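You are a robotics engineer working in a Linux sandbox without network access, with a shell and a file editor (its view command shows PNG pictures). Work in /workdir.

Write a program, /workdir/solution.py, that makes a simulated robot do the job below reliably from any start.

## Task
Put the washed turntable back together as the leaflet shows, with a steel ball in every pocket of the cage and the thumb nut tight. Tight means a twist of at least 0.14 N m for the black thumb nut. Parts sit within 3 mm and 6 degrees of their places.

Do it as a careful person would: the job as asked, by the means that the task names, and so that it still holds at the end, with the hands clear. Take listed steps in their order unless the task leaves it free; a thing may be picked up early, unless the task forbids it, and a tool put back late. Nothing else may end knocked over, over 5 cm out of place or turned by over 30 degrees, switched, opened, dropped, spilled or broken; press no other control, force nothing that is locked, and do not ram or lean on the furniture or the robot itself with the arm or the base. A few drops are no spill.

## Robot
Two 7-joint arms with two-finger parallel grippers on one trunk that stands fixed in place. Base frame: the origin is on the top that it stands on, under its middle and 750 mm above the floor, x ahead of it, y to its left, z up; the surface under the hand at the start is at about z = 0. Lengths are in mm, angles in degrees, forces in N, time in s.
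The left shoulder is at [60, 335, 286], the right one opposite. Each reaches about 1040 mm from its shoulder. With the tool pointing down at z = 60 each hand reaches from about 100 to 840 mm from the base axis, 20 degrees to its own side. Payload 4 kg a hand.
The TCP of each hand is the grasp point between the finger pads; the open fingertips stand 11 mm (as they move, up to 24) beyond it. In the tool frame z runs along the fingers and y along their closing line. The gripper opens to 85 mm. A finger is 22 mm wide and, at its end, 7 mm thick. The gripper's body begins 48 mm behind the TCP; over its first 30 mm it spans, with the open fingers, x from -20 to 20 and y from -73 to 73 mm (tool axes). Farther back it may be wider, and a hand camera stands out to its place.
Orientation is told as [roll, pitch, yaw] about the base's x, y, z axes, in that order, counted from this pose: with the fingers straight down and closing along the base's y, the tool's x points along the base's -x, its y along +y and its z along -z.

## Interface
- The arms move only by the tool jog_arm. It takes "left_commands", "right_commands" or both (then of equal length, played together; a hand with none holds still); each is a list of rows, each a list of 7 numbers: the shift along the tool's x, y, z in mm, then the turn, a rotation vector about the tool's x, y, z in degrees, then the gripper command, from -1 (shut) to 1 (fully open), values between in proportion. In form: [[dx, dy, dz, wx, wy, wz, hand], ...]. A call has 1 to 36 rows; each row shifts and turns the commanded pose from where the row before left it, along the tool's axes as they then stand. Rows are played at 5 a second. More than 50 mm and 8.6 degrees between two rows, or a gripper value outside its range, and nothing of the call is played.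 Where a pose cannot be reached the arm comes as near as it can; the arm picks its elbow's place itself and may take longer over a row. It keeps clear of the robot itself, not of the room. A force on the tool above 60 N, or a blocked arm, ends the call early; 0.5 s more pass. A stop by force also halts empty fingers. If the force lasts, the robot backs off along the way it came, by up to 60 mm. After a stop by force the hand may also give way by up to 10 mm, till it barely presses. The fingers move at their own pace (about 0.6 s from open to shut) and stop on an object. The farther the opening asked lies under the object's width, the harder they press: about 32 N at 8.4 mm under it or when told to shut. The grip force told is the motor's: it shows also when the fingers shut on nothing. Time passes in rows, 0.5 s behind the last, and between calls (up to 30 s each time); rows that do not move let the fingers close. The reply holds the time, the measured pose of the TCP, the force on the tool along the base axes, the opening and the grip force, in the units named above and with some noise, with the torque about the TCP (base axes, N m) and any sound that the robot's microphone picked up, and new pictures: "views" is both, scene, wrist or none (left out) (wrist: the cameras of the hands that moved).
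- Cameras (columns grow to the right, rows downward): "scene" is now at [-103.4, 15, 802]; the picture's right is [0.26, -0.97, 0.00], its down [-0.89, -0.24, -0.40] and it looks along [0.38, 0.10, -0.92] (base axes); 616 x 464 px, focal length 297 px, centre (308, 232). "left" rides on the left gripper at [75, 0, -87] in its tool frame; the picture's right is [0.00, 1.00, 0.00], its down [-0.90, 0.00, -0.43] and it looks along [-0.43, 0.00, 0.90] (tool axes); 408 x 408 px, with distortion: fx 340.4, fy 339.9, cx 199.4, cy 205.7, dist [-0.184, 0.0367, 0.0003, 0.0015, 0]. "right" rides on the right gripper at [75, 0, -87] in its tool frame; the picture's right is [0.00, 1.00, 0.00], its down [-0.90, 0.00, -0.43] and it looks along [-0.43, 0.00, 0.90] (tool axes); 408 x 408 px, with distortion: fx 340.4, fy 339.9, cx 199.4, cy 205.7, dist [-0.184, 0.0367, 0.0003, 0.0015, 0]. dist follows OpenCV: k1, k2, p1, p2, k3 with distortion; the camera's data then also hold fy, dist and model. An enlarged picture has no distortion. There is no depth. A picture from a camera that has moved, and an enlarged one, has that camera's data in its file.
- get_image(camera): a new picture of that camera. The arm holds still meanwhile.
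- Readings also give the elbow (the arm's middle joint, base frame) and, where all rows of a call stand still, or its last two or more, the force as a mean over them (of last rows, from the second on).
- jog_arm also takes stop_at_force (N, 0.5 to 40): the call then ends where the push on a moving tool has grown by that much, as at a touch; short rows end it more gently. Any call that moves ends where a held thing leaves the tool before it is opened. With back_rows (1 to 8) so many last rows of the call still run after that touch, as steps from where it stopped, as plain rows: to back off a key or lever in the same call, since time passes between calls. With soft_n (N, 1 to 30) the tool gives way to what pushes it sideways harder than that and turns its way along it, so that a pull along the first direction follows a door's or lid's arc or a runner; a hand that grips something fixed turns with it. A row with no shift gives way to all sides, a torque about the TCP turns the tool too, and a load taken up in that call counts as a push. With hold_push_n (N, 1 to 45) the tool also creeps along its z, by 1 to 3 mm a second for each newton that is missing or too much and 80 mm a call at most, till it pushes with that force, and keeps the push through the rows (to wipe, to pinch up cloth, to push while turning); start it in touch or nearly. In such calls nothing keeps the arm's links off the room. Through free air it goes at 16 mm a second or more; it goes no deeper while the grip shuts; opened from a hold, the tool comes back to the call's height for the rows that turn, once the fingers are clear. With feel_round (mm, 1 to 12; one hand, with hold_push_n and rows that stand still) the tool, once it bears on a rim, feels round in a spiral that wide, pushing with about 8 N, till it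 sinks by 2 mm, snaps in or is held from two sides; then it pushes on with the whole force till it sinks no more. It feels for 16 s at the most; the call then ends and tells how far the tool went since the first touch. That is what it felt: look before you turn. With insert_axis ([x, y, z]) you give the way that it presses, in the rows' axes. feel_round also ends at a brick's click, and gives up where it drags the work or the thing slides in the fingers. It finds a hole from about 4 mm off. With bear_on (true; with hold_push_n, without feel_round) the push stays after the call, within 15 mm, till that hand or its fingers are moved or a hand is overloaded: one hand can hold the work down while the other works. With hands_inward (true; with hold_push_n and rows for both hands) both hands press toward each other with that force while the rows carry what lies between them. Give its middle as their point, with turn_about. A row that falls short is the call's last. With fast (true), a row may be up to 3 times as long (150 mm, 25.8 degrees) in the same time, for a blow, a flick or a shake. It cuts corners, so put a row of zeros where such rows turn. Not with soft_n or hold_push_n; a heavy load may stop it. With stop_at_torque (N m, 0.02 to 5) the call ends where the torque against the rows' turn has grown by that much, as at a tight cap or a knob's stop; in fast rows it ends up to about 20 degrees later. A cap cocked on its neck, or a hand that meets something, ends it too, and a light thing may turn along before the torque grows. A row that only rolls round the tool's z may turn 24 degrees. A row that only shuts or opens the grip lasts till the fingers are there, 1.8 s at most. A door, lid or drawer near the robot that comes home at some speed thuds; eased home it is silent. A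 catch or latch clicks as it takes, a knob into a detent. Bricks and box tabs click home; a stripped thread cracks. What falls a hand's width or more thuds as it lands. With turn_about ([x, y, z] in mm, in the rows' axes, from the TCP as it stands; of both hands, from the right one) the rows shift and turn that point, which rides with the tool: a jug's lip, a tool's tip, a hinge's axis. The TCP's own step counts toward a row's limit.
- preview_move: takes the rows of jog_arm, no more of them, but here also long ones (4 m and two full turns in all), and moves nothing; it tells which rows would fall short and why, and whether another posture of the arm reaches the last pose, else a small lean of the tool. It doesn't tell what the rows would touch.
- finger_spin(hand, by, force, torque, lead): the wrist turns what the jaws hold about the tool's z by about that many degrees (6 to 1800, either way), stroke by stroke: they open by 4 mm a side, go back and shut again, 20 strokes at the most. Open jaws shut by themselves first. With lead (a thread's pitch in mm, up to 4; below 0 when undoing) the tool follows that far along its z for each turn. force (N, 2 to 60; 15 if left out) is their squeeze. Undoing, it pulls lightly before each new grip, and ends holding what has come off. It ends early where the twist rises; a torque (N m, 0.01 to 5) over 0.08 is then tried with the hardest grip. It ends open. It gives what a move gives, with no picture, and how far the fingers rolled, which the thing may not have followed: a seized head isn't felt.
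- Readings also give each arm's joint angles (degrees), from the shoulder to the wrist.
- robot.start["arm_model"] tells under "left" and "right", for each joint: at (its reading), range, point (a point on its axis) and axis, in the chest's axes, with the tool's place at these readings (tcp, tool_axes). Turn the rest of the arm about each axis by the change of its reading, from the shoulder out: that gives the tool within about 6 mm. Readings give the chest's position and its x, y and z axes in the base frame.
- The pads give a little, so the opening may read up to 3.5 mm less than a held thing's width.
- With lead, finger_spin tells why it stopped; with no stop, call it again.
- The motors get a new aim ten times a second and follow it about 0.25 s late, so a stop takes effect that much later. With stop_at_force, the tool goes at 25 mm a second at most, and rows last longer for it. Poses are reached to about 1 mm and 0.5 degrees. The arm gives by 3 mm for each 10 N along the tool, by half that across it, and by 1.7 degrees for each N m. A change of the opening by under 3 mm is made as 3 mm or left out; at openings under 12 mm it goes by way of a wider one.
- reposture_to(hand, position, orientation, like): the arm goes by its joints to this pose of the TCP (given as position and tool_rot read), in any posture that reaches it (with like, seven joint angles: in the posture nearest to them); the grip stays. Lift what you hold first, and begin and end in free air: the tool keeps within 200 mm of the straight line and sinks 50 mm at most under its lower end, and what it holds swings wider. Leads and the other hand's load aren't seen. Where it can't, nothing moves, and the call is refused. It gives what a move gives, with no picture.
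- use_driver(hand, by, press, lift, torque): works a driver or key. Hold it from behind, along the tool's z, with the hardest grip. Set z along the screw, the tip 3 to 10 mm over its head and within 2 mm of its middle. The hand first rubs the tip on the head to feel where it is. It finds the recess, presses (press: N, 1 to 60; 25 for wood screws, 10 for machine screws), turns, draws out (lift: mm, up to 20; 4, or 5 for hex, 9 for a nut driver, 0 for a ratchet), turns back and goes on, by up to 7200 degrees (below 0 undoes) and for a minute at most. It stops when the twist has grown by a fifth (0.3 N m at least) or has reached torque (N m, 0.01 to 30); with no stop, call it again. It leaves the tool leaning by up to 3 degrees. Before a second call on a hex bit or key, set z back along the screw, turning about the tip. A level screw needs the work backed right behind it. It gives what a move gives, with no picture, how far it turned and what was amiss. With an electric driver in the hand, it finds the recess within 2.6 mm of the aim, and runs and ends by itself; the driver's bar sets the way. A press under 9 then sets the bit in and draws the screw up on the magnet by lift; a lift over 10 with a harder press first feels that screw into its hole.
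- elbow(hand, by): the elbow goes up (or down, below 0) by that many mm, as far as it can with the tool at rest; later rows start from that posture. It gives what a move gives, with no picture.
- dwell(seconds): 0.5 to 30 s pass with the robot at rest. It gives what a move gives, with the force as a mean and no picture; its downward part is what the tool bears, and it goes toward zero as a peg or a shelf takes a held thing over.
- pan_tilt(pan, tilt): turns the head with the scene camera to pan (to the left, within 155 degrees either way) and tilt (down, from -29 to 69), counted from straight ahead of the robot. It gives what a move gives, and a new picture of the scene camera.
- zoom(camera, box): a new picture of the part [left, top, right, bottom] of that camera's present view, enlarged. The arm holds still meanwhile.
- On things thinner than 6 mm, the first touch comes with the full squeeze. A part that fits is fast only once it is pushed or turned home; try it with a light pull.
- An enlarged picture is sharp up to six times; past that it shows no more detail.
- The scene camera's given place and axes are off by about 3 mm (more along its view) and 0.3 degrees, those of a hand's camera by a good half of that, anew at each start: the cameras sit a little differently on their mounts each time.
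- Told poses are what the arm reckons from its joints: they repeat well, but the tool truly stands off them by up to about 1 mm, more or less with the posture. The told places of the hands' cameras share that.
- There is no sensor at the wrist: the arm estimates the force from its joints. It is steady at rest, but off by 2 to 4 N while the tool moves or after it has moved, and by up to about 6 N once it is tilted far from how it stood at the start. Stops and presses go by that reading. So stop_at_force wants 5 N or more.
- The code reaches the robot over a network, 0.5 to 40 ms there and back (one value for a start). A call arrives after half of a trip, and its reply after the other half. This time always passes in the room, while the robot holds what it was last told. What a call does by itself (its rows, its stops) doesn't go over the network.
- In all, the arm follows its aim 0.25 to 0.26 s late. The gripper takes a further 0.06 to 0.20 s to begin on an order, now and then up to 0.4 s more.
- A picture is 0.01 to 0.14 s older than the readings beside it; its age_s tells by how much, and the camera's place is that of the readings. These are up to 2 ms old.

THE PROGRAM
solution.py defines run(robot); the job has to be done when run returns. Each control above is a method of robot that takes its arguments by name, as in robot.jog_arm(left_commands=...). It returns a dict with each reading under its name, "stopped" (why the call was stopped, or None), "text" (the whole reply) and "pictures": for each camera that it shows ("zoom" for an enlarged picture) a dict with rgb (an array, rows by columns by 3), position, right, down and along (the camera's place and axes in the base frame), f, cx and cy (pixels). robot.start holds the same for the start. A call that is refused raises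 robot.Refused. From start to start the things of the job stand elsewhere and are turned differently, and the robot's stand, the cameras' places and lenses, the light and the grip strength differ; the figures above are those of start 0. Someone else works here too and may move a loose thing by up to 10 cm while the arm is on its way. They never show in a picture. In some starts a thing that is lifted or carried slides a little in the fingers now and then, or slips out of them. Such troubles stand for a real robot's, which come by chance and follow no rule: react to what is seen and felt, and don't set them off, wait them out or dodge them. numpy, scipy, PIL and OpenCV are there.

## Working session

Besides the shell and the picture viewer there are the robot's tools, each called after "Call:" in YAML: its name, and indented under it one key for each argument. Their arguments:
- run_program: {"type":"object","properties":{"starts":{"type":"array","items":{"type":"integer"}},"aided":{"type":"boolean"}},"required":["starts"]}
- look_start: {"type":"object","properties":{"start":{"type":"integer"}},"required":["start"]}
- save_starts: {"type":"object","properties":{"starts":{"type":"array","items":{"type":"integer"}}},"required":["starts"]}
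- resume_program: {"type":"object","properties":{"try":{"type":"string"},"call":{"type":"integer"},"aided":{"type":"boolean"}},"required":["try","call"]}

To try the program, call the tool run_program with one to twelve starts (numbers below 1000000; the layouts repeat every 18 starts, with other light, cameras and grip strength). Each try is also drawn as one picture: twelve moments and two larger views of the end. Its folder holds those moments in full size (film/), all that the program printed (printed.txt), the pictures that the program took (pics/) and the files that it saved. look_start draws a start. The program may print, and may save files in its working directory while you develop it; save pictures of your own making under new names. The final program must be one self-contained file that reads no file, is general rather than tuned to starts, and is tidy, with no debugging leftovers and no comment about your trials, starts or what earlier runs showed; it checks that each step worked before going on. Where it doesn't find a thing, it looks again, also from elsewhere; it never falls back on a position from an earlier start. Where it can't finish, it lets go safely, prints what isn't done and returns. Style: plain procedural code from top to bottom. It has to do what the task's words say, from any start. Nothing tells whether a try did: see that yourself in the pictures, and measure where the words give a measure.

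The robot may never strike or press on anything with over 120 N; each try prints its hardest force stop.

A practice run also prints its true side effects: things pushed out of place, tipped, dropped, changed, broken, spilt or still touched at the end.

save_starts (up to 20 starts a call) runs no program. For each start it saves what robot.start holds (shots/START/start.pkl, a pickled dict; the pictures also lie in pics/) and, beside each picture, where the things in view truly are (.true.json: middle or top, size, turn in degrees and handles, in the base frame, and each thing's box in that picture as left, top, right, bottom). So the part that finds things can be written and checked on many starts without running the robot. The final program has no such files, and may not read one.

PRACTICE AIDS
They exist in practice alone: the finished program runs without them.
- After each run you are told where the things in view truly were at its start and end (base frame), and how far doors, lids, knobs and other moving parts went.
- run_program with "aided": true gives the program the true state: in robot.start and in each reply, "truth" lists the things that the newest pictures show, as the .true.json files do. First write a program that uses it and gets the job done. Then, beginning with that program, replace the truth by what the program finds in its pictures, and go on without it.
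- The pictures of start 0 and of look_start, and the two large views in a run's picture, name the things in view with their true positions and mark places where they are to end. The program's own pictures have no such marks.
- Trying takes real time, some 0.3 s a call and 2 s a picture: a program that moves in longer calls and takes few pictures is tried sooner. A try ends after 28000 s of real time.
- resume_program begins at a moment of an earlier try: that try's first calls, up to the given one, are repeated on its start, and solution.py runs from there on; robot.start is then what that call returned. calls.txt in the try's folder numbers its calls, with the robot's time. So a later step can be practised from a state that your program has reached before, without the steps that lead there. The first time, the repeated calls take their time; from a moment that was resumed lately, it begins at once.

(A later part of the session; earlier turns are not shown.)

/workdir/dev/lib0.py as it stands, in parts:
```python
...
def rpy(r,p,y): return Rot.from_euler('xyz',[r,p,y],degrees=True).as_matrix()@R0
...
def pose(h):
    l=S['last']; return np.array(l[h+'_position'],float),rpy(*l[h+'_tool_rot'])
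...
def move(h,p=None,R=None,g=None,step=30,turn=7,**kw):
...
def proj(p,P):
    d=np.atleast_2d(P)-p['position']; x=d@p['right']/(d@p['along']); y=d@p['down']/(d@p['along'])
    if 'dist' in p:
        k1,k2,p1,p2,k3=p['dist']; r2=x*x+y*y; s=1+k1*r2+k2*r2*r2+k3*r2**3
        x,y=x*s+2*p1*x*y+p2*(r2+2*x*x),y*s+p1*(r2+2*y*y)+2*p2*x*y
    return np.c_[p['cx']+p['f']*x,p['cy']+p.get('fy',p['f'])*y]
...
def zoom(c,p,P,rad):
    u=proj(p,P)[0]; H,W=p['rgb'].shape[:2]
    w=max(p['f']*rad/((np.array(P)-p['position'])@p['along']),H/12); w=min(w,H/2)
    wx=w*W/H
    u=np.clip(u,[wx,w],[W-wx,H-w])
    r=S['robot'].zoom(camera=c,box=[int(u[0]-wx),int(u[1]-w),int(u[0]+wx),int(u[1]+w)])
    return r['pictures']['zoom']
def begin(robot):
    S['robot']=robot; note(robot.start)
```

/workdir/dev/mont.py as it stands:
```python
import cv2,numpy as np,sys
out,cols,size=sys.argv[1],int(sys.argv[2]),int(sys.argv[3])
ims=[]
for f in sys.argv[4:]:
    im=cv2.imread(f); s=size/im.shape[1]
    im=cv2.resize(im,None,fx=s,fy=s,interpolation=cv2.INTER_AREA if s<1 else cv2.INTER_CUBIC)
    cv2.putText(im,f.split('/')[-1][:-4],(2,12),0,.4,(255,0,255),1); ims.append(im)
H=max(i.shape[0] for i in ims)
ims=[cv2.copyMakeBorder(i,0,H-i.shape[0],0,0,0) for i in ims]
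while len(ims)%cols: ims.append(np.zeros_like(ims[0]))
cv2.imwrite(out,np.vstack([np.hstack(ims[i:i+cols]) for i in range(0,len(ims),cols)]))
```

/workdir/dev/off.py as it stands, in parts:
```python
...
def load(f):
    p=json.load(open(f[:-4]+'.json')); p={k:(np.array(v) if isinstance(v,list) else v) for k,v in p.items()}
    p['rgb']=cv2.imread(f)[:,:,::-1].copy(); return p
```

Call:
run_program:
  starts: [0]

```text
start 0: the program ran to its end; ended at 136 s after 138 calls; force stops 0; side effects: none; picture: runs/005_start0/film.png
truly, at the start (base frame, mm): turntable foot middle [356.0, 44.0, 54.0], turned -90.0 degrees; yellow ball cage middle [415.0, 243.0, 17.0], turned -109.0 degrees; steel ball middle [466.0, 47.0, 18.0], turned -172.0 degrees; steel ball middle [489.0, -235.0, 18.0], turned 29.0 degrees; turntable hub middle [440.0, -138.0, 22.0], turned -71.0 degrees; brass collar middle [52.0, -116.0, 4.0], turned -177.0 degrees; white turntable plate middle [426.0, 429.0, 37.0], turned -95.0 degrees; black thumb nut middle [325.0, -283.0, 17.0], turned -138.0 degrees; turntable leaflet middle [620.0, 30.0, 133.0], turned -90.0 degrees; turntable ware board middle [356.0, 44.0, 6.0], turned -90.0 degrees
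truly, at the end (base frame, mm): turntable foot middle [356.0, 44.0, 54.0], turned -90.0 degrees; yellow ball cage middle [415.0, 243.0, 17.0], turned -109.0 degrees; steel ball middle [240.0, -228.0, 18.0], turned -134.0 degrees; steel ball middle [489.0, -235.0, 18.0], turned 29.0 degrees; steel ball middle [200.0, -171.0, 18.0], turned -102.0 degrees; steel ball middle [196.0, -135.0, 18.0], turned -3.0 degrees; turntable hub middle [440.0, -138.0, 22.0], turned -71.0 degrees; brass collar middle [52.0, -116.0, 4.0], turned -177.0 degrees; white turntable plate middle [426.0, 429.0, 37.0], turned -95.0 degrees; black thumb nut middle [325.0, -283.0, 17.0], turned -138.0 degrees; turntable ware board middle [356.0, 44.0, 6.0], turned -90.0 degrees; turntable leaflet middle [620.0, 30.0, 133.0], turned -90.0 degrees
 1.9] T [0.12, -0.15, 0.14] gap 16.4 0.1 J [-16.1, 43.7, -47.6, 126.4, 59.5, 36.4, 104.0]
STOP stopped in row 10 (right hand): the force on the tool changed by as much as was asked; the commanded pose now lies on the row's line, as far along as the tool got
30 72.2 right [380.3, -229.9, 33.6] [0.0, -0.2, -0.1] F [-1.8, 0.0, 1.4] T [0.01, -0.2, 0.05] gap 30.4 0.3 J [-16.0, 43.8, -47.5, 126.2, 59.5, 36.4, 104.1]
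STOP stopped in row 12 (right hand): the force on the tool changed by as much as was asked; the commanded pose now lies on the row's line, as far along as the tool got
45 77.0 right [379.4, -229.9, 31.6] [0.0, -0.2, -0.1] F [-1.8, -0.2, 1.4] T [0.1, -0.36, 0.07] gap 45.6 0.0 J [-15.7, 44.0, -47.1, 126.4, 59.8, 36.1, 103.7]
STOP stopped in row 14 (right hand): the force on the tool changed by as much as was asked; the commanded pose now lies on the row's line, as far along as the tool got
65 82.4 right [380.2, -229.7, 27.6] [0.0, -0.2, -0.1] F [-0.8, -0.7, 0.2] T [0.29, -0.16, 0.16] gap 65.7 0.2 J [-15.1, 44.4, -46.3, 126.4, 60.6, 35.6, 103.0]
STOP stopped in row 18 (right hand): the force on the tool changed by as much as was asked; the commanded pose now lies on the row's line, as far along as the tool got
85 88.4 right [380.4, -230.5, 20.9] [0.0, -0.1, -0.1] F [-0.2, -1.0, 2.7] T [0.18, -0.12, 0.08] gap 85.3 0.0 J [-14.3, 45.1, -45.0, 126.5, 62.0, 34.6, 101.9]
foot [1.2 0.  0.2] [4.2, 38.1, -61.9, 103.9, 38.1, 61.9, 99.7]
foot [-0.8 -0.3  0.1] [12.9, 30.9, -45.5, 104.1, 26.3, 56.3, 50.9]
foot [ 0.4 -0.1 -0.8] [23.3, 26.7, -28.9, 104.4, 15.9, 53.1, 0.6]
foot [ 0.6 -0.2  0.4] [32.3, 24.6, -15.8, 104.7, 8.3, 52.1, -42.1]
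foot [-0.2  0.1 -0.3] [16.3, 22.6, -38.1, 97.4, 14.9, 65.2, 31.2]
foot [-0.3  0.4  0.1] [10.0, 36.1, -50.5, 106.8, 34.2, 53.5, 83.8]
cage [0.3 0.3 0.5] [-24.6, 37.8, -56.1, 116.7, 42.9, 49.0, 123.4]
cage [-0.4  0.6  0.3] [-15.0, 31.0, -39.9, 117.3, 30.2, 42.0, 76.1]
cage [-0.4 -0.5 -0.1] [-3.9, 27.1, -23.3, 117.7, 16.7, 38.3, 29.6]
plate [0.6 0.5 0.8] [-60.3, 29.3, -65.0, 105.1, 29.5, 64.7, 164.8]
plate [0.3 0.1 0.8] [-51.3, 22.6, -48.3, 105.2, 19.0, 60.8, 115.9]
plate [-0.1 -0.4  0.1] [-40.5, 18.5, -32.7, 106.1, 11.9, 58.4, 62.9]
-45 every row is in reach
0 every row is in reach
45 every row is in reach
90 every row is in reach
135 every row is in reach
180 left hand would fall short: row 3, 4, 5 (row 3: joint 6, 7 at its end (1 is at the shoulder); short by 37.0 mm and 48.0 degrees; another posture of the arm reaches the last pose)
```

```bash
cd /workdir; d=$(ls -d runs/* | tail -1); cat $d/printed.txt | cut -c1-330; ls $d
```

```text
foot [ 0.1 -0.5  1. ] [27.2, 36.5, -39.2, 91.8, 25.5, 60.9, 106.6]
foot [ 0.4 -0.1  0.1] [36.0, 33.1, -24.0, 91.9, 15.0, 58.4, 55.8]
foot [-0.2 -0.4 -0.4] [45.6, 31.0, -8.8, 92.7, 5.3, 56.7, 3.9]
foot [-0.3 -1.1  0.3] [53.6, 30.3, 3.5, 93.1, -2.4, 56.6, -39.0]
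foot [0.3 0.1 0.4] [42.0, 27.1, -14.9, 85.5, 7.6, 68.2, 31.8]
foot [-0.4  0.   0.3] [31.7, 37.1, -31.1, 94.0, 22.0, 55.2, 89.8]
hub [ 0.5  0.6 -0.4] [2.9, 36.0, -35.3, 106.3, 28.1, 46.4, 127.0]
hub [ 0.5 -1.2 -0.4] [12.5, 32.6, -19.9, 106.6, 15.2, 43.5, 79.5]
hub [-0.7 -0.8 -0.4] [25.3, 30.7, -2.0, 107.4, 1.7, 41.8, 31.9]
nut [0.2 0.7 0. ] [-21.0, 22.7, -38.8, 134.5, 28.2, 30.5, 139.6]
nut [-0.3  0.6 -0.1] [-6.4, 19.1, -20.5, 135.1, 15.0, 27.8, 93.7]
nut [-0.1  0.2  0.3] [5.4, 17.8, -5.1, 135.3, 3.0, 27.1, 47.1]
ball [-0.3  0.2  0.1] [-4.1, 16.0, -39.7, 144.6, 24.6, 24.9, 122.7]
ball [-0.1  0.   0.3] [8.7, 13.4, -23.8, 144.9, 13.5, 23.5, 75.8]
ball [ 0.5  0.2 -0.2] [4.7, 14.2, -29.0, 144.8, 17.6, 23.6, 10.8]
STOP stopped in row 9 (right hand): the force on the tool changed by as much as was asked; the commanded pose now lies on the row's line, as far along as the tool got
2 63.4 right [380.2, -230.3, 34.5] [0.5, -0.2, -0.1] F [-2.1, -0.4, -0.1] T [0.17, -0.31, 0.13] gap 2.4 0.0 J [-16.8, 43.9, -48.0, 126.3, 59.4, 36.2, 104.6]
STOP stopped in row 9 (right hand): the force on the tool changed by as much as was asked; the commanded pose now lies on the row's line, as far along as the tool got
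16 67.7 right [379.6, -230.2, 34.2] [0.1, -0.3, -0.1] F [-0.9, -0.2, 1.9] T [0.12, -0.15, 0.14] gap 16.4 0.1 J [-16.1, 43.7, -47.6, 126.4, 59.5, 36.4, 104.0]
STOP stopped in row 10 (right hand): the force on the tool changed by as much as was asked; the commanded pose now lies on the row's line, as far along as the tool got
30 72.2 right [380.3, -229.9, 33.6] [0.0, -0.2, -0.1] F [-1.8, 0.0, 1.4] T [0.01, -0.2, 0.05] gap 30.4 0.3 J [-16.0, 43.8, -47.5, 126.2, 59.5, 36.4, 104.1]
STOP stopped in row 12 (right hand): the force on the tool changed by as much as was asked; the commanded pose now lies on the row's line, as far along as the tool got
45 77.0 right [379.4, -229.9, 31.6] [0.0, -0.2, -0.1] F [-1.8, -0.2, 1.4] T [0.1, -0.36, 0.07] gap 45.6 0.0 J [-15.7, 44.0, -47.1, 126.4, 59.8, 36.1, 103.7]
STOP stopped in row 14 (right hand): the force on the tool changed by as much as was asked; the commanded pose now lies on the row's line, as far along as the tool got
65 82.4 right [380.2, -229.7, 27.6] [0.0, -0.2, -0.1] F [-0.8, -0.7, 0.2] T [0.29, -0.16, 0.16] gap 65.7 0.2 J [-15.1, 44.4, -46.3, 126.4, 60.6, 35.6, 103.0]
STOP stopped in row 18 (right hand): the force on the tool changed by as much as was asked; the commanded pose now lies on the row's line, as far along as the tool got
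85 88.4 right [380.4, -230.5, 20.9] [0.0, -0.1, -0.1] F [-0.2, -1.0, 2.7] T [0.18, -0.12, 0.08] gap 85.3 0.0 J [-14.3, 45.1, -45.0, 126.5, 62.0, 34.6, 101.9]
foot [1.2 0.  0.2] [4.2, 38.1, -61.9, 103.9, 38.1, 61.9, 99.7]
foot [-0.8 -0.3  0.1] [12.9, 30.9, -45.5, 104.1, 26.3, 56.3, 50.9]
foot [ 0.4 -0.1 -0.8] [23.3, 26.7, -28.9, 104.4, 15.9, 53.1, 0.6]
foot [ 0.6 -0.2  0.4] [32.3, 24.6, -15.8, 104.7, 8.3, 52.1, -42.1]
foot [-0.2  0.1 -0.3] [16.3, 22.6, -38.1, 97.4, 14.9, 65.2, 31.2]
foot [-0.3  0.4  0.1] [10.0, 36.1, -50.5, 106.8, 34.2, 53.5, 83.8]
cage [0.3 0.3 0.5] [-24.6, 37.8, -56.1, 116.7, 42.9, 49.0, 123.4]
cage [-0.4  0.6  0.3] [-15.0, 31.0, -39.9, 117.3, 30.2, 42.0, 76.1]
cage [-0.4 -0.5 -0.1] [-3.9, 27.1, -23.3, 117.7, 16.7, 38.3, 29.6]
plate [0.6 0.5 0.8] [-60.3, 29.3, -65.0, 105.1, 29.5, 64.7, 164.8]
plate [0.3 0.1 0.8] [-51.3, 22.6, -48.3, 105.2, 19.0, 60.8, 115.9]
plate [-0.1 -0.4  0.1] [-40.5, 18.5, -32.7, 106.1, 11.9, 58.4, 62.9]
-45 every row is in reach
0 every row is in reach
45 every row is in reach
90 every row is in reach
135 every row is in reach
180 left hand would fall short: row 3, 4, 5 (row 3: joint 6, 7 at its end (1 is at the shoulder); short by 37.0 mm and 48.0 degrees; another posture of the arm reaches the last pose)
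calls.txt
film
film.png
log.pkl
pics
printed.txt
solution.py
```

```bash
cd /workdir; python3 - <<'E'
import pickle,cv2,numpy as np
L=pickle.load(open('runs/005_start0/log.pkl','rb'))
print([(i,l[0],l[1]) for i,l in enumerate(L)])
ims=[L[i][3]['rgb'][:,:,::-1] for i in (0,6,7,10,13,16,22,25)]
cv2.imwrite('tmp/a.png',np.vstack([np.hstack(ims[:4]),np.hstack(ims[4:])]))
E
```

```text
[(0, 'foot', 'right'), (1, 'foot', 'right'), (2, 'foot', 'right'), (3, 'foot', 'right'), (4, 'foot', 'right'), (5, 'foot', 'right'), (6, 'tip', 'right'), (7, 'hub', 'right'), (8, 'hub', 'right'), (9, 'hub', 'right'), (10, 'nut', 'right'), (11, 'nut', 'right'), (12, 'nut', 'right'), (13, 'ball', 'right'), (14, 'ball', 'right'), (15, 'ball', 'right'), (16, 'foot', 'left'), (17, 'foot', 'left'), (18, 'foot', 'left'), (19, 'foot', 'left'), (20, 'foot', 'left'), (21, 'foot', 'left'), (22, 'cage', 'left'), (23, 'cage', 'left'), (24, 'cage', 'left'), (25, 'plate', 'left'), (26, 'plate', 'left'), (27, 'plate', 'left')]
```

View /workdir/tmp/a.png

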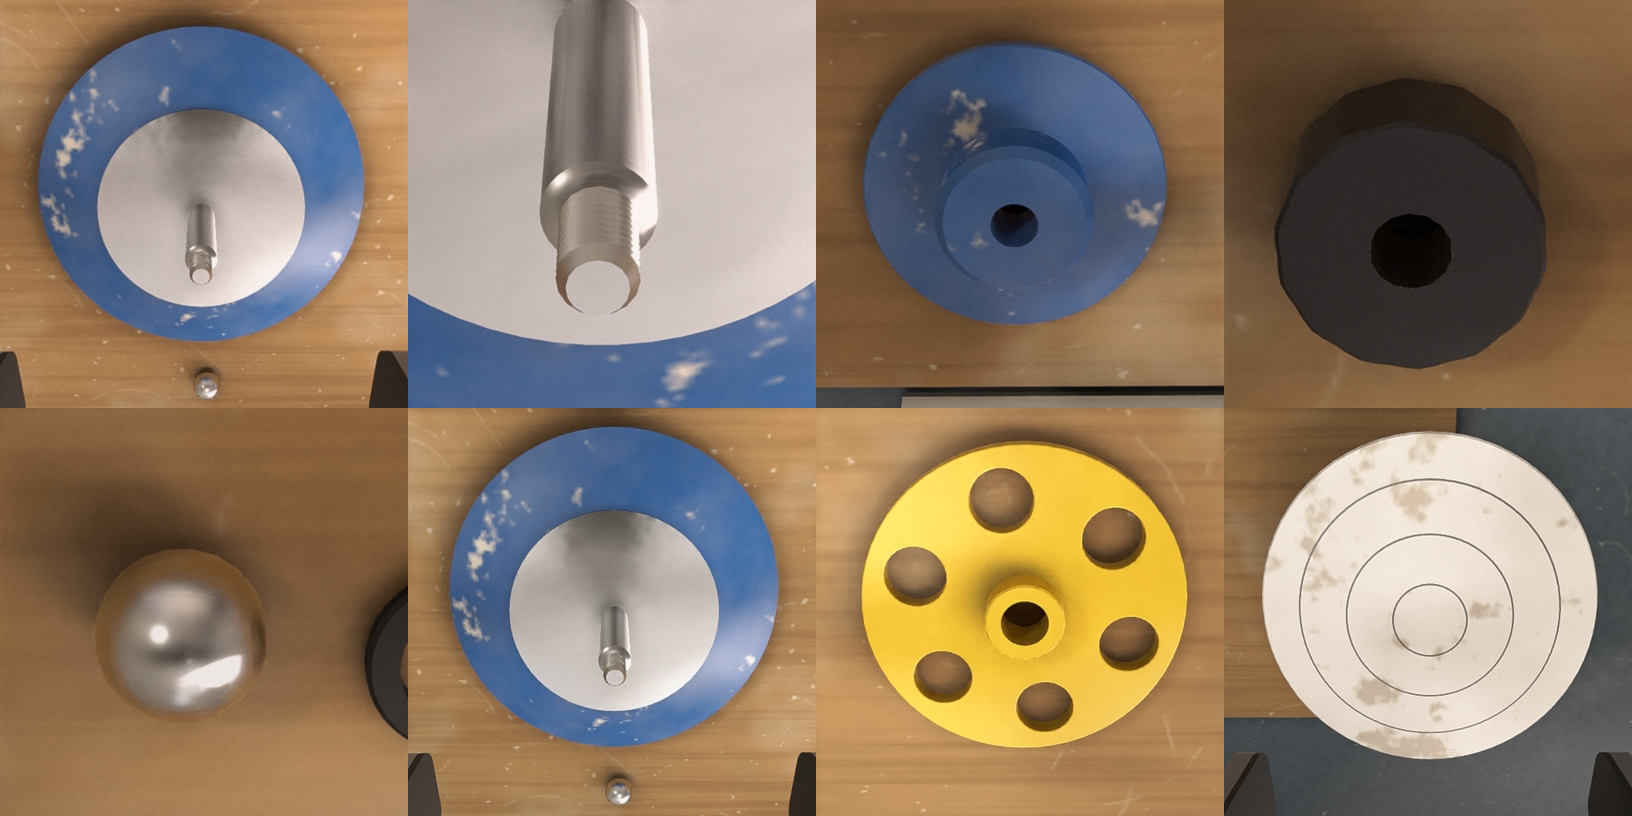

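```bash
cd /workdir; cat > dev/dims2.py <<'E'
import sys; sys.path.insert(0,'dev')
import pickle,cv2,numpy as np
from lib0 import proj,Rot
from scipy.optimize import least_squares
L=pickle.load(open('runs/005_start0/log.pkl','rb'))
def corrected(p,Rt,cal):
    q=dict(p); q['position']=p['position']+Rt@cal[:3]
    D=Rot.from_rotvec(Rt@cal[3:],degrees=True).as_matrix()
    for k in('right','down','along'): q[k]=D@p[k]
    return q
A=np.linspace(0,2*np.pi,90,endpoint=False)
def ring(c,r,z): return np.c_[c[0]+r*np.cos(A),c[1]+r*np.sin(A),z+0*A]
def edges(p,P,rng):
    u=proj(p,P); t=np.roll(u,-1,0)-np.roll(u,1,0); n=np.c_[t[:,1],-t[:,0]]; n/=np.linalg.norm(n,axis=1)[:,None]
    s=np.arange(-rng,rng+.01,.25); q=(u[:,None]+s[None,:,None]*n[:,None]-.5).astype(np.float32)
    im=cv2.GaussianBlur(p['rgb'].astype(np.float32),(0,0),.8)
    v=cv2.remap(im,q[...,0],q[...,1],cv2.INTER_CUBIC)
    g=np.linalg.norm(np.gradient(v,axis=1),axis=2)
    k=g.argmax(1); return u+s[k][:,None]*n,n,g.max(1)
def solve(views,x0,model,prior,rngs=(10,6,3,2,2)):
    x=np.array(x0,float)
    for rng in rngs:
        obs=[[edges(p,P,rng) for P in Ps] for p,Ps in (model(x,v) for v in views)]
        def res(x):
            out=[]
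            for v,o in zip(views,obs):
                p,Ps=model(x,v)
                for P,(e,n,g) in zip(Ps,o): out.append(((proj(p,P)-e)*n).sum(1))
            return np.r_[np.concatenate(out),prior(x)]
        r=least_squares(res,x,loss='cauchy',f_scale=max(.4,rng/8)); x=r.x
    return x,np.median(abs(r.fun))
CAL={}
for h in('right','left'):
    V=[l for l in L if l[0]=='foot' and l[1]==h]
    def model(x,v): return corrected(v[3],v[4][1],x[:6]),[ring(x[6:8],x[8],x[9]),ring(x[6:8],78,20)]
    x,m=solve(V,[0]*6+[356,44,46,36],model,lambda x:x[:6]/[2,2,2,.2,.2,.2]*.5)
    print(h,np.round(x,2),m); CAL[h]=x[:6]
    for v in V:
        def model2(y,v): return corrected(v[3],v[4][1],CAL[h]),[ring(y,x[8],x[9]+y[2]),ring(y,78,20+y[2])]
        y,m=solve([v],[*x[6:8],0],model2,lambda x:[],(4,2,2)); print('  ',np.round(y,2),round(m,2))
def profile(v,c,z,rs):
    p=corrected(v[3],v[4][1],CAL[v[1]]); im=cv2.GaussianBlur(p['rgb'].astype(np.float32),(0,0),.6)
    q=np.array([proj(p,ring(c,r,z)) for r in rs]).astype(np.float32)-.5
    return cv2.remap(im,q[...,0],q[...,1],cv2.INTER_CUBIC)
for tag,c,circ in (('hub',[440,-138],[(45,16),(6.4,34),(20,34)]),('nut',[325,-283],[(14,24),(4.2,24)]),('cage',[415,243],[(46,16),(6.5,25),(10.5,25)]),('plate',[426,429],[(90,64),(20,64),(45,64),(70,64)])):
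    for v in [l for l in L if l[0]==tag]:
        def model(x,v): return corrected(v[3],v[4][1],CAL[v[1]]),[ring(x[:2],x[2+2*i],x[3+2*i]) for i in range(len(circ))]
        x0=np.r_[c,np.ravel(circ)]
        x,m=solve([v],x0,model,lambda x:(x-x0)[3:4]*100,(8,5,3,2,2)); print(tag,np.round(x,2),round(m,2))
pickle.dump(CAL,open('tmp/cal.pkl','wb'))
E
python3 dev/dims2.py
```

```text
right [ 2.0900e+00  7.8000e-01 -1.9400e+00 -2.1000e-01  1.4000e-01  6.0000e-02
  3.5614e+02  4.3500e+01  4.7070e+01  3.5970e+01] 0.25800423909360426
   [ 3.5611e+02  4.3620e+01 -2.8000e-01] 0.25
   [ 3.5601e+02  4.3420e+01 -9.0000e-02] 0.23
   [3.562e+02 4.349e+01 1.900e-01] 0.21
   [3.5625e+02 4.3540e+01 1.5000e-01] 0.25
   [ 3.561e+02  4.345e+01 -4.000e-02] 0.25
   [3.5632e+02 4.3530e+01 3.0000e-02] 0.25
left [ 9.0000e-02 -9.4000e-01 -7.9000e-01 -1.3000e-01 -3.0000e-02 -7.0000e-02
  3.5579e+02  4.4250e+01  4.7040e+01  3.6010e+01] 0.25029616393834
   [3.5575e+02 4.4220e+01 3.4000e-01] 0.24
   [ 3.5576e+02  4.4170e+01 -1.9000e-01] 0.25
   [355.75  44.27   0.  ] 0.25
   [3.5591e+02 4.4250e+01 2.1000e-01] 0.25
   [ 3.558e+02  4.428e+01 -1.800e-01] 0.24
   [ 3.5584e+02  4.4320e+01 -1.1000e-01] 0.23
hub [ 439.96 -138.65   44.85   16.      6.49   34.47   19.44   34.41] 0.25
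hub [ 439.8  -138.15   44.9    16.      6.47   34.65   19.42   34.49] 0.25
hub [ 440.18 -138.56   44.99   16.      6.49   34.71   19.43   34.61] 0.25
nut [ 325.43 -283.83   14.13   24.      4.35   23.66] 0.48
nut [ 324.89 -283.22   14.44   24.      4.36   24.56] 0.46
nut [ 325.14 -283.22   14.46   24.      4.35   24.59] 0.48
cage [414.67 243.54  45.84  16.     6.49  24.85  10.96  24.43] 0.24
cage [414.9  243.01  45.77  16.     6.48  24.84  10.96  24.36] 0.25
cage [414.93 243.13  45.82  16.     6.5   24.98  10.95  24.22] 0.23
plate [425.34 429.16  89.6   64.    20.08  62.94  45.05  63.11  70.27  62.94] 0.42
plate [425.04 429.28  89.57  64.    20.04  62.88  45.07  63.13  69.2   64.79] 0.3
plate [425.83 428.87  89.61  64.    19.37  64.98  44.44  67.    70.19  65.26] 0.26
```

```bash
cd /workdir
cat dev/lib0.py > solution.py; cat >> solution.py <<'E'
TR={}
def tr(r):
    for t in r.get('truth') or []:
        TR[(t['name'],tuple(np.round(np.array(t['centre'])/4)))]=t
def run(robot):
    begin(robot); tr(robot.start)
    move('left',[330,380,380],rpy(0,0,45)); move('right',[330,-380,380],rpy(0,0,-45))
    r=robot.pan_tilt(pan=10,tilt=62); tr(r); p=r['pictures']['scene']
    u=proj(p,[[x,y,0] for x in(-40,640) for y in(-450,680)])
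    lo=np.maximum(u.min(0),0); hi=np.minimum(u.max(0),[616,464])
    n=np.ceil((hi-lo-12)/[142,104]).astype(int); tiles=[]
    for a in np.linspace(lo[0],hi[0]-154,n[0]).astype(int):
        for b in np.linspace(lo[1],hi[1]-116,n[1]).astype(int):
            r=robot.zoom(camera='scene',box=[int(a),int(b),int(a)+154,int(b)+116]); tr(r); tiles.append(r['pictures']['zoom'])
    looks=[]
    things=[t for t in TR.values() if t['name'].split()[-1] in('ball','nut','collar','hub','cage','foot')]
    rng=np.random.default_rng(int(robot.start['left_position'][0]*10))
    balls=[t for t in things if 'ball'==t['name'].split()[-1]]; rng.shuffle(balls)
    things=[t for t in things if t not in balls[3:]]
    plan={'left':[],'right':[]}
    for t in things:
        c=np.array(t['centre']); d={h:np.hypot(c[0]-60,c[1]-y) for h,y in(('left',335),('right',-335))}
        h=min(d,key=lambda h:abs(d[h]-430)); plan[h].append(t)
    for h,sg in(('left',1),('right',-1)):
        for t in sorted(plan[h],key=lambda t:-sg*t['centre'][1]):
            c=np.array(t['centre']); big=t['size'][0]>50
            move(h,[c[0],c[1],170 if t['size'][0]>100 or c[0]>520 else 140],rpy(0,0,sg*rng.uniform(10,60)),g=1,step=45)
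            r=robot.get_image(camera=h); tr(r); q=r['pictures'][h]
            z=zoom(h,q,c+np.r_[rng.uniform(-4,4,2),0],t['size'][0]/2+14)
            looks.append((t,h,q,z,pose(h)))
        move(h,[330,sg*380,380],rpy(0,0,sg*45),step=45)
    print(len(tiles),[(t['centre']) for t in TR.values() if t['name']=='steel ball'])
    pickle.dump(dict(scene=p,tiles=tiles,truth=list(TR.values()),looks=looks),open('log.pkl','wb'))
E
```

```text
(no output)
```

Call:
run_program:
  starts: [0,1,2,3,4,5,6,7,8]
  aided: true

```text
start 0: the program ran to its end; ended at 28 s after 41 calls; force stops 0; side effects: none; picture: runs/006_start0/film.png
truly, at the start (base frame, mm): turntable foot middle [356.0, 44.0, 54.0], turned -90.0 degrees; yellow ball cage middle [415.0, 243.0, 17.0], turned -109.0 degrees; steel ball middle [466.0, 47.0, 18.0], turned -172.0 degrees; steel ball middle [489.0, -235.0, 18.0], turned 29.0 degrees; turntable hub middle [440.0, -138.0, 22.0], turned -71.0 degrees; brass collar middle [52.0, -116.0, 4.0], turned -177.0 degrees; white turntable plate middle [426.0, 429.0, 37.0], turned -95.0 degrees; black thumb nut middle [325.0, -283.0, 17.0], turned -138.0 degrees; turntable leaflet middle [620.0, 30.0, 133.0], turned -90.0 degrees; turntable ware board middle [356.0, 44.0, 6.0], turned -90.0 degrees
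truly, at the end (base frame, mm): turntable foot middle [356.0, 44.0, 54.0], turned -90.0 degrees; yellow ball cage middle [415.0, 243.0, 17.0], turned -109.0 degrees; steel ball middle [240.0, -228.0, 18.0], turned -134.0 degrees; steel ball middle [489.0, -235.0, 18.0], turned 29.0 degrees; steel ball middle [200.0, -171.0, 18.0], turned -102.0 degrees; steel ball middle [196.0, -135.0, 18.0], turned -3.0 degrees; turntable hub middle [440.0, -138.0, 22.0], turned -71.0 degrees; brass collar middle [52.0, -116.0, 4.0], turned -177.0 degrees; white turntable plate middle [426.0, 429.0, 37.0], turned -95.0 degrees; black thumb nut middle [325.0, -283.0, 17.0], turned -138.0 degrees
12 [[466.0, 47.0, 18.0], [489.0, -235.0, 18.0], [219.0, 119.0, 18.0], [200.0, -171.0, 18.0], [196.0, -135.0, 18.0], [240.0, -228.0, 18.0]]

start 1: the program ran to its end; ended at 33 s after 38 calls; force stops 0; side effects: none; picture: runs/006_start1/film.png
truly, at the start (base frame, mm): turntable foot middle [356.0, 144.0, 54.0], turned -90.0 degrees; yellow ball cage middle [243.0, 342.0, 17.0], turned 178.0 degrees; steel ball middle [289.0, -189.0, 18.0], turned 5.0 degrees; steel ball middle [483.0, -131.0, 18.0], turned 127.0 degrees; steel ball middle [432.0, -94.0, 18.0], turned -165.0 degrees; steel ball middle [324.0, -181.0, 18.0], turned -60.0 degrees; turntable hub middle [427.0, -3.0, 22.0], turned -111.0 degrees; brass collar middle [138.0, 69.0, 4.0], turned 128.0 degrees; white turntable plate middle [443.0, 501.0, 37.0], turned 12.0 degrees; black thumb nut middle [541.0, -124.0, 7.0], turned -50.0 degrees; turntable ware board middle [356.0, 144.0, 6.0], turned -90.0 degrees; turntable leaflet middle [620.0, 130.0, 133.0], turned -90.0 degrees
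truly, at the end (base frame, mm): turntable foot middle [356.0, 144.0, 54.0], turned -90.0 degrees; yellow ball cage middle [243.0, 342.0, 17.0], turned 178.0 degrees; steel ball middle [206.0, 243.0, 18.0], turned -6.0 degrees; steel ball middle [289.0, -189.0, 18.0], turned 5.0 degrees; steel ball middle [483.0, -131.0, 18.0], turned 127.0 degrees; steel ball middle [432.0, -94.0, 18.0], turned -165.0 degrees; steel ball middle [324.0, -181.0, 18.0], turned -60.0 degrees; turntable hub middle [427.0, -3.0, 22.0], turned -111.0 degrees; brass collar middle [138.0, 69.0, 4.0], turned 128.0 degrees; white turntable plate middle [443.0, 501.0, 37.0], turned 12.0 degrees; black thumb nut middle [541.0, -124.0, 7.0], turned -50.0 degrees; turntable ware board middle [356.0, 144.0, 6.0], turned -90.0 degrees
9 [[289.0, -189.0, 18.0], [483.0, -131.0, 18.0], [432.0, -94.0, 18.0], [324.0, -181.0, 18.0], [206.0, 243.0, 18.0], [122.0, 209.0, 8.0]]

start 2: the program ran to its end; ended at 28 s after 41 calls; force stops 0; side effects: none; picture: runs/006_start2/film.png
truly, at the start (base frame, mm): turntable foot middle [393.0, 167.0, 54.0], turned 167.0 degrees; yellow ball cage middle [168.0, 230.0, 14.0], turned -177.0 degrees; steel ball middle [357.0, -207.0, 18.0], turned 132.0 degrees; steel ball middle [503.0, -149.0, 18.0], turned -40.0 degrees; steel ball middle [245.0, 147.0, 18.0], turned 127.0 degrees; steel ball middle [472.0, -186.0, 18.0], turned -115.0 degrees; turntable hub middle [412.0, -32.0, 22.0], turned -80.0 degrees; brass collar middle [255.0, -128.0, 14.0], turned 45.0 degrees; white turntable plate middle [368.0, 408.0, 37.0], turned 21.0 degrees; black thumb nut middle [158.0, -37.0, 7.0], turned -79.0 degrees; turntable ware board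 middle [356.0, 144.0, 6.0], turned -90.0 degrees; turntable leaflet middle [620.0, 130.0, 133.0], turned -90.0 degrees
truly, at the end (base frame, mm): turntable foot middle [393.0, 167.0, 54.0], turned 167.0 degrees; yellow ball cage middle [168.0, 230.0, 14.0], turned -177.0 degrees; steel ball middle [357.0, -207.0, 18.0], turned 132.0 degrees; steel ball middle [503.0, -149.0, 18.0], turned -40.0 degrees; steel ball middle [205.0, -4.0, 18.0], turned 175.0 degrees; steel ball middle [472.0, -186.0, 18.0], turned -115.0 degrees; turntable hub middle [412.0, -32.0, 22.0], turned -80.0 degrees; brass collar middle [255.0, -128.0, 14.0], turned 45.0 degrees; white turntable plate middle [368.0, 408.0, 37.0], turned 21.0 degrees; black thumb nut middle [158.0, -37.0, 7.0], turned -79.0 degrees; turntable ware board middle [356.0, 144.0, 6.0], turned -90.0 degrees
12 [[357.0, -207.0, 18.0], [503.0, -149.0, 18.0], [245.0, 147.0, 18.0], [472.0, -186.0, 18.0], [148.0, 69.0, 8.0], [205.0, -4.0, 18.0]]

start 3: the program ran to its end; ended at 32 s after 41 calls; force stops 0; side effects: none; picture: runs/006_start3/film.png
truly, at the start (base frame, mm): turntable foot middle [356.0, 144.0, 54.0], turned -90.0 degrees; yellow ball cage middle [192.0, 345.0, 17.0], turned -85.0 degrees; steel ball middle [469.0, 272.0, 18.0], turned 41.0 degrees; steel ball middle [426.0, 310.0, 18.0], turned 28.0 degrees; steel ball middle [154.0, -125.0, 8.0], turned 167.0 degrees; steel ball middle [422.0, -171.0, 18.0], turned -145.0 degrees; turntable hub middle [315.0, -23.0, 24.0], turned 120.0 degrees; brass collar middle [283.0, -132.0, 14.0], turned -123.0 degrees; white turntable plate middle [464.0, 498.0, 37.0], turned -67.0 degrees; black thumb nut middle [257.0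, -193.0, 17.0], turned -30.0 degrees; turntable leaflet middle [620.0, 130.0, 133.0], turned -90.0 degrees; turntable ware board middle [356.0, 144.0, 6.0], turned -90.0 degrees
truly, at the end (base frame, mm): turntable foot middle [356.0, 144.0, 54.0], turned -90.0 degrees; yellow ball cage middle [192.0, 345.0, 17.0], turned -85.0 degrees; steel ball middle [334.0, -159.0, 18.0], turned 20.0 degrees; steel ball middle [154.0, -125.0, 8.0], turned 167.0 degrees; steel ball middle [422.0, -171.0, 18.0], turned -145.0 degrees; turntable hub middle [315.0, -23.0, 24.0], turned 120.0 degrees; brass collar middle [283.0, -132.0, 14.0], turned -123.0 degrees; white turntable plate middle [464.0, 498.0, 37.0], turned -67.0 degrees; black thumb nut middle [257.0, -193.0, 17.0], turned -30.0 degrees; turntable ware board middle [356.0, 144.0, 6.0], turned -90.0 degrees
12 [[469.0, 272.0, 18.0], [426.0, 310.0, 18.0], [154.0, -125.0, 8.0], [422.0, -171.0, 18.0], [200.0, 64.0, 18.0], [334.0, -159.0, 18.0]]

start 4: the program ran to its end; ended at 32 s after 38 calls; force stops 0; side effects: none; picture: runs/006_start4/film.png
truly, at the start (base frame, mm): turntable foot middle [356.0, 144.0, 54.0], turned -90.0 degrees; yellow ball cage middle [179.0, 287.0, 15.0], turned -68.0 degrees; steel ball middle [378.0, 295.0, 18.0], turned -155.0 degrees; steel ball middle [333.0, -156.0, 18.0], turned -38.0 degrees; steel ball middle [502.0, -161.0, 18.0], turned 68.0 degrees; steel ball middle [205.0, 35.0, 18.0], turned 13.0 degrees; steel ball middle [326.0, -57.0, 18.0], turned -70.0 degrees; steel ball middle [265.0, -196.0, 18.0], turned 110.0 degrees; turntable hub middle [442.0, -50.0, 22.0], turned 9.0 degrees; brass collar middle [200.0, -13.0, 14.0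], turned -40.0 degrees; white turntable plate middle [370.0, 458.0, 37.0], turned -53.0 degrees; black thumb nut middle [190.0, -148.0, 14.0], turned -94.0 degrees; turntable leaflet middle [620.0, 130.0, 133.0], turned -90.0 degrees; turntable ware board middle [356.0, 144.0, 6.0], turned -90.0 degrees
truly, at the end (base frame, mm): turntable foot middle [356.0, 144.0, 54.0], turned -90.0 degrees; yellow ball cage middle [179.0, 287.0, 15.0], turned -68.0 degrees; steel ball middle [333.0, -156.0, 18.0], turned -38.0 degrees; steel ball middle [502.0, -161.0, 18.0], turned 68.0 degrees; steel ball middle [205.0, 35.0, 18.0], turned 13.0 degrees; steel ball middle [326.0, -57.0, 18.0], turned -70.0 degrees; steel ball middle [265.0, -196.0, 18.0], turned 110.0 degrees; turntable hub middle [442.0, -50.0, 22.0], turned 9.0 degrees; brass collar middle [200.0, -13.0, 14.0], turned -40.0 degrees; white turntable plate middle [370.0, 458.0, 37.0], turned -53.0 degrees; black thumb nut middle [190.0, -148.0, 14.0], turned -94.0 degrees; turntable ware board middle [356.0, 144.0, 6.0], turned -90.0 degrees
9 [[378.0, 295.0, 18.0], [333.0, -156.0, 18.0], [502.0, -161.0, 18.0], [205.0, 35.0, 18.0], [326.0, -57.0, 18.0], [265.0, -196.0, 18.0]]

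start 5: the program ran to its end; ended at 28 s after 41 calls; force stops 0; side effects: none; picture: runs/006_start5/film.png
truly, at the start (base frame, mm): turntable foot middle [356.0, 144.0, 54.0], turned -90.0 degrees; yellow ball cage middle [281.0, 314.0, 17.0], turned -90.0 degrees; steel ball middle [498.0, -140.0, 18.0], turned 37.0 degrees; steel ball middle [161.0, -143.0, 8.0], turned 138.0 degrees; steel ball middle [467.0, -205.0, 18.0], turned -55.0 degrees; steel ball middle [452.0, -10.0, 18.0], turned 104.0 degrees; turntable hub middle [371.0, -208.0, 22.0], turned 29.0 degrees; brass collar middle [402.0, 18.0, 14.0], turned -144.0 degrees; white turntable plate middle [455.0, 495.0, 37.0], turned -88.0 degrees; black thumb nut middle [177.0, -9.0, 7.0], turned -87.0 degrees; turntable leaflet middle [623.0, 77.0, 133.0], turned -90.0 degrees; turntable ware board middle [356.0, 144.0, 6.0], turned -90.0 degrees
truly, at the end (base frame, mm): turntable foot middle [356.0, 144.0, 54.0], turned -90.0 degrees; yellow ball cage middle [281.0, 314.0, 17.0], turned -90.0 degrees; steel ball middle [498.0, -140.0, 18.0], turned 37.0 degrees; steel ball middle [161.0, -143.0, 8.0], turned 138.0 degrees; steel ball middle [467.0, -205.0, 18.0], turned -55.0 degrees; steel ball middle [452.0, -10.0, 18.0], turned 104.0 degrees; turntable hub middle [371.0, -208.0, 22.0], turned 29.0 degrees; brass collar middle [402.0, 18.0, 14.0], turned -144.0 degrees; white turntable plate middle [455.0, 495.0, 37.0], turned -88.0 degrees; black thumb nut middle [177.0, -9.0, 7.0], turned -87.0 degrees; turntable ware board middle [356.0, 144.0, 6.0], turned -90.0 degrees
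12 [[498.0, -140.0, 18.0], [161.0, -143.0, 8.0], [467.0, -205.0, 18.0], [452.0, -10.0, 18.0], [202.0, 286.0, 18.0], [233.0, 17.0, 18.0]]

start 6: the program ran to its end; ended at 32 s after 35 calls; force stops 0; side effects: none; picture: runs/006_start6/film.png
truly, at the start (base frame, mm): turntable foot middle [356.0, 144.0, 54.0], turned -90.0 degrees; yellow ball cage middle [192.0, 307.0, 17.0], turned -42.0 degrees; steel ball middle [451.0, -129.0, 18.0], turned -124.0 degrees; steel ball middle [572.0, -115.0, 8.0], turned -147.0 degrees; turntable hub middle [382.0, -14.0, 22.0], turned -174.0 degrees; brass collar middle [199.0, -129.0, 14.0], turned 112.0 degrees; white turntable plate middle [400.0, 517.0, 37.0], turned 139.0 degrees; black thumb nut middle [173.0, 27.0, 7.0], turned 49.0 degrees; turntable leaflet middle [620.0, 130.0, 133.0], turned -90.0 degrees; turntable ware board middle [356.0, 144.0, 6.0], turned -90.0 degrees
truly, at the end (base frame, mm): turntable foot middle [356.0, 144.0, 54.0], turned -90.0 degrees; yellow ball cage middle [192.0, 307.0, 17.0], turned -42.0 degrees; steel ball middle [451.0, -129.0, 18.0], turned -124.0 degrees; steel ball middle [276.0, -132.0, 18.0], turned 115.0 degrees; steel ball middle [370.0, -196.0, 18.0], turned -159.0 degrees; steel ball middle [246.0, -192.0, 18.0], turned 6.0 degrees; steel ball middle [340.0, -99.0, 18.0], turned 7.0 degrees; turntable hub middle [382.0, -14.0, 22.0], turned -174.0 degrees; brass collar middle [199.0, -129.0, 14.0], turned 112.0 degrees; white turntable plate middle [400.0, 517.0, 37.0], turned 139.0 degrees; black thumb nut middle [173.0, 27.0, 7.0], turned 49.0 degrees; turntable ware board middle [356.0, 144.0, 6.0], turned -90.0 degrees
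6 [[451.0, -129.0, 18.0], [572.0, -115.0, 8.0], [276.0, -132.0, 18.0], [340.0, -99.0, 18.0], [370.0, -196.0, 18.0], [246.0, -192.0, 18.0]]

start 7: the program ran to its end; ended at 31 s after 38 calls; force stops 0; side effects: none; picture: runs/006_start7/film.png
truly, at the start (base frame, mm): turntable foot middle [349.0, 152.0, 54.0], turned -90.0 degrees; yellow ball cage middle [275.0, 322.0, 17.0], turned -90.0 degrees; steel ball middle [479.0, 87.0, 18.0], turned -91.0 degrees; steel ball middle [238.0, 17.0, 18.0], turned 7.0 degrees; steel ball middle [503.0, -103.0, 18.0], turned -159.0 degrees; turntable hub middle [374.0, -21.0, 22.0], turned -22.0 degrees; brass collar middle [277.0, -148.0, 14.0], turned -52.0 degrees; white turntable plate middle [425.0, 512.0, 37.0], turned 67.0 degrees; black thumb nut middle [459.0, -113.0, 17.0], turned -21.0 degrees; turntable ware board middle [349.0, 152.0, 6.0], turned -90.0 degrees; turntable leaflet middle [620.0, 130.0, 133.0], turned -90.0 degrees
truly, at the end (base frame, mm): turntable foot middle [349.0, 152.0, 54.0], turned -90.0 degrees; yellow ball cage middle [275.0, 322.0, 17.0], turned -90.0 degrees; steel ball middle [191.0, 324.0, 18.0], turned 23.0 degrees; steel ball middle [479.0, 87.0, 18.0], turned -91.0 degrees; steel ball middle [238.0, 17.0, 18.0], turned 7.0 degrees; steel ball middle [503.0, -103.0, 18.0], turned -159.0 degrees; turntable hub middle [374.0, -21.0, 22.0], turned -22.0 degrees; brass collar middle [277.0, -148.0, 14.0], turned -52.0 degrees; white turntable plate middle [425.0, 512.0, 37.0], turned 67.0 degrees; black thumb nut middle [459.0, -113.0, 17.0], turned -21.0 degrees; turntable ware board middle [349.0, 152.0, 6.0], turned -90.0 degrees
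9 [[479.0, 87.0, 18.0], [238.0, 17.0, 18.0], [503.0, -103.0, 18.0], [191.0, 324.0, 18.0], [199.0, 243.0, 18.0], [198.0, 9.0, 18.0]]

start 8: the program ran to its end; ended at 33 s after 38 calls; force stops 0; side effects: none; picture: runs/006_start8/film.png
truly, at the start (base frame, mm): turntable foot middle [356.0, 44.0, 54.0], turned -90.0 degrees; yellow ball cage middle [184.0, 200.0, 15.0], turned 11.0 degrees; steel ball middle [483.0, -265.0, 18.0], turned -4.0 degrees; steel ball middle [338.0, -177.0, 18.0], turned 4.0 degrees; steel ball middle [408.0, -133.0, 18.0], turned -32.0 degrees; turntable hub middle [155.0, -103.0, 17.0], turned 97.0 degrees; brass collar middle [250.0, -261.0, 14.0], turned 58.0 degrees; white turntable plate middle [411.0, 431.0, 37.0], turned -158.0 degrees; black thumb nut middle [403.0, -245.0, 17.0], turned 149.0 degrees; turntable leaflet middle [629.0, 44.0, 133.0], turned -91.0 degrees; turntable ware board middle [356.0, 44.0, 6.0], turned -90.0 degrees
truly, at the end (base frame, mm): turntable foot middle [356.0, 44.0, 54.0], turned -90.0 degrees; yellow ball cage middle [184.0, 200.0, 15.0], turned 11.0 degrees; steel ball middle [483.0, -265.0, 18.0], turned -4.0 degrees; steel ball middle [338.0, -177.0, 18.0], turned 4.0 degrees; steel ball middle [408.0, -133.0, 18.0], turned -32.0 degrees; steel ball middle [249.0, 193.0, 18.0], turned -9.0 degrees; steel ball middle [271.0, -142.0, 18.0], turned -25.0 degrees; turntable hub middle [155.0, -103.0, 17.0], turned 97.0 degrees; brass collar middle [250.0, -261.0, 14.0], turned 58.0 degrees; white turntable plate middle [411.0, 431.0, 37.0], turned -158.0 degrees; black thumb nut middle [403.0, -245.0, 17.0], turned 149.0 degrees
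9 [[483.0, -265.0, 18.0], [338.0, -177.0, 18.0], [408.0, -133.0, 18.0], [207.0, 72.0, 18.0], [249.0, 193.0, 18.0], [271.0, -142.0, 18.0]]
```

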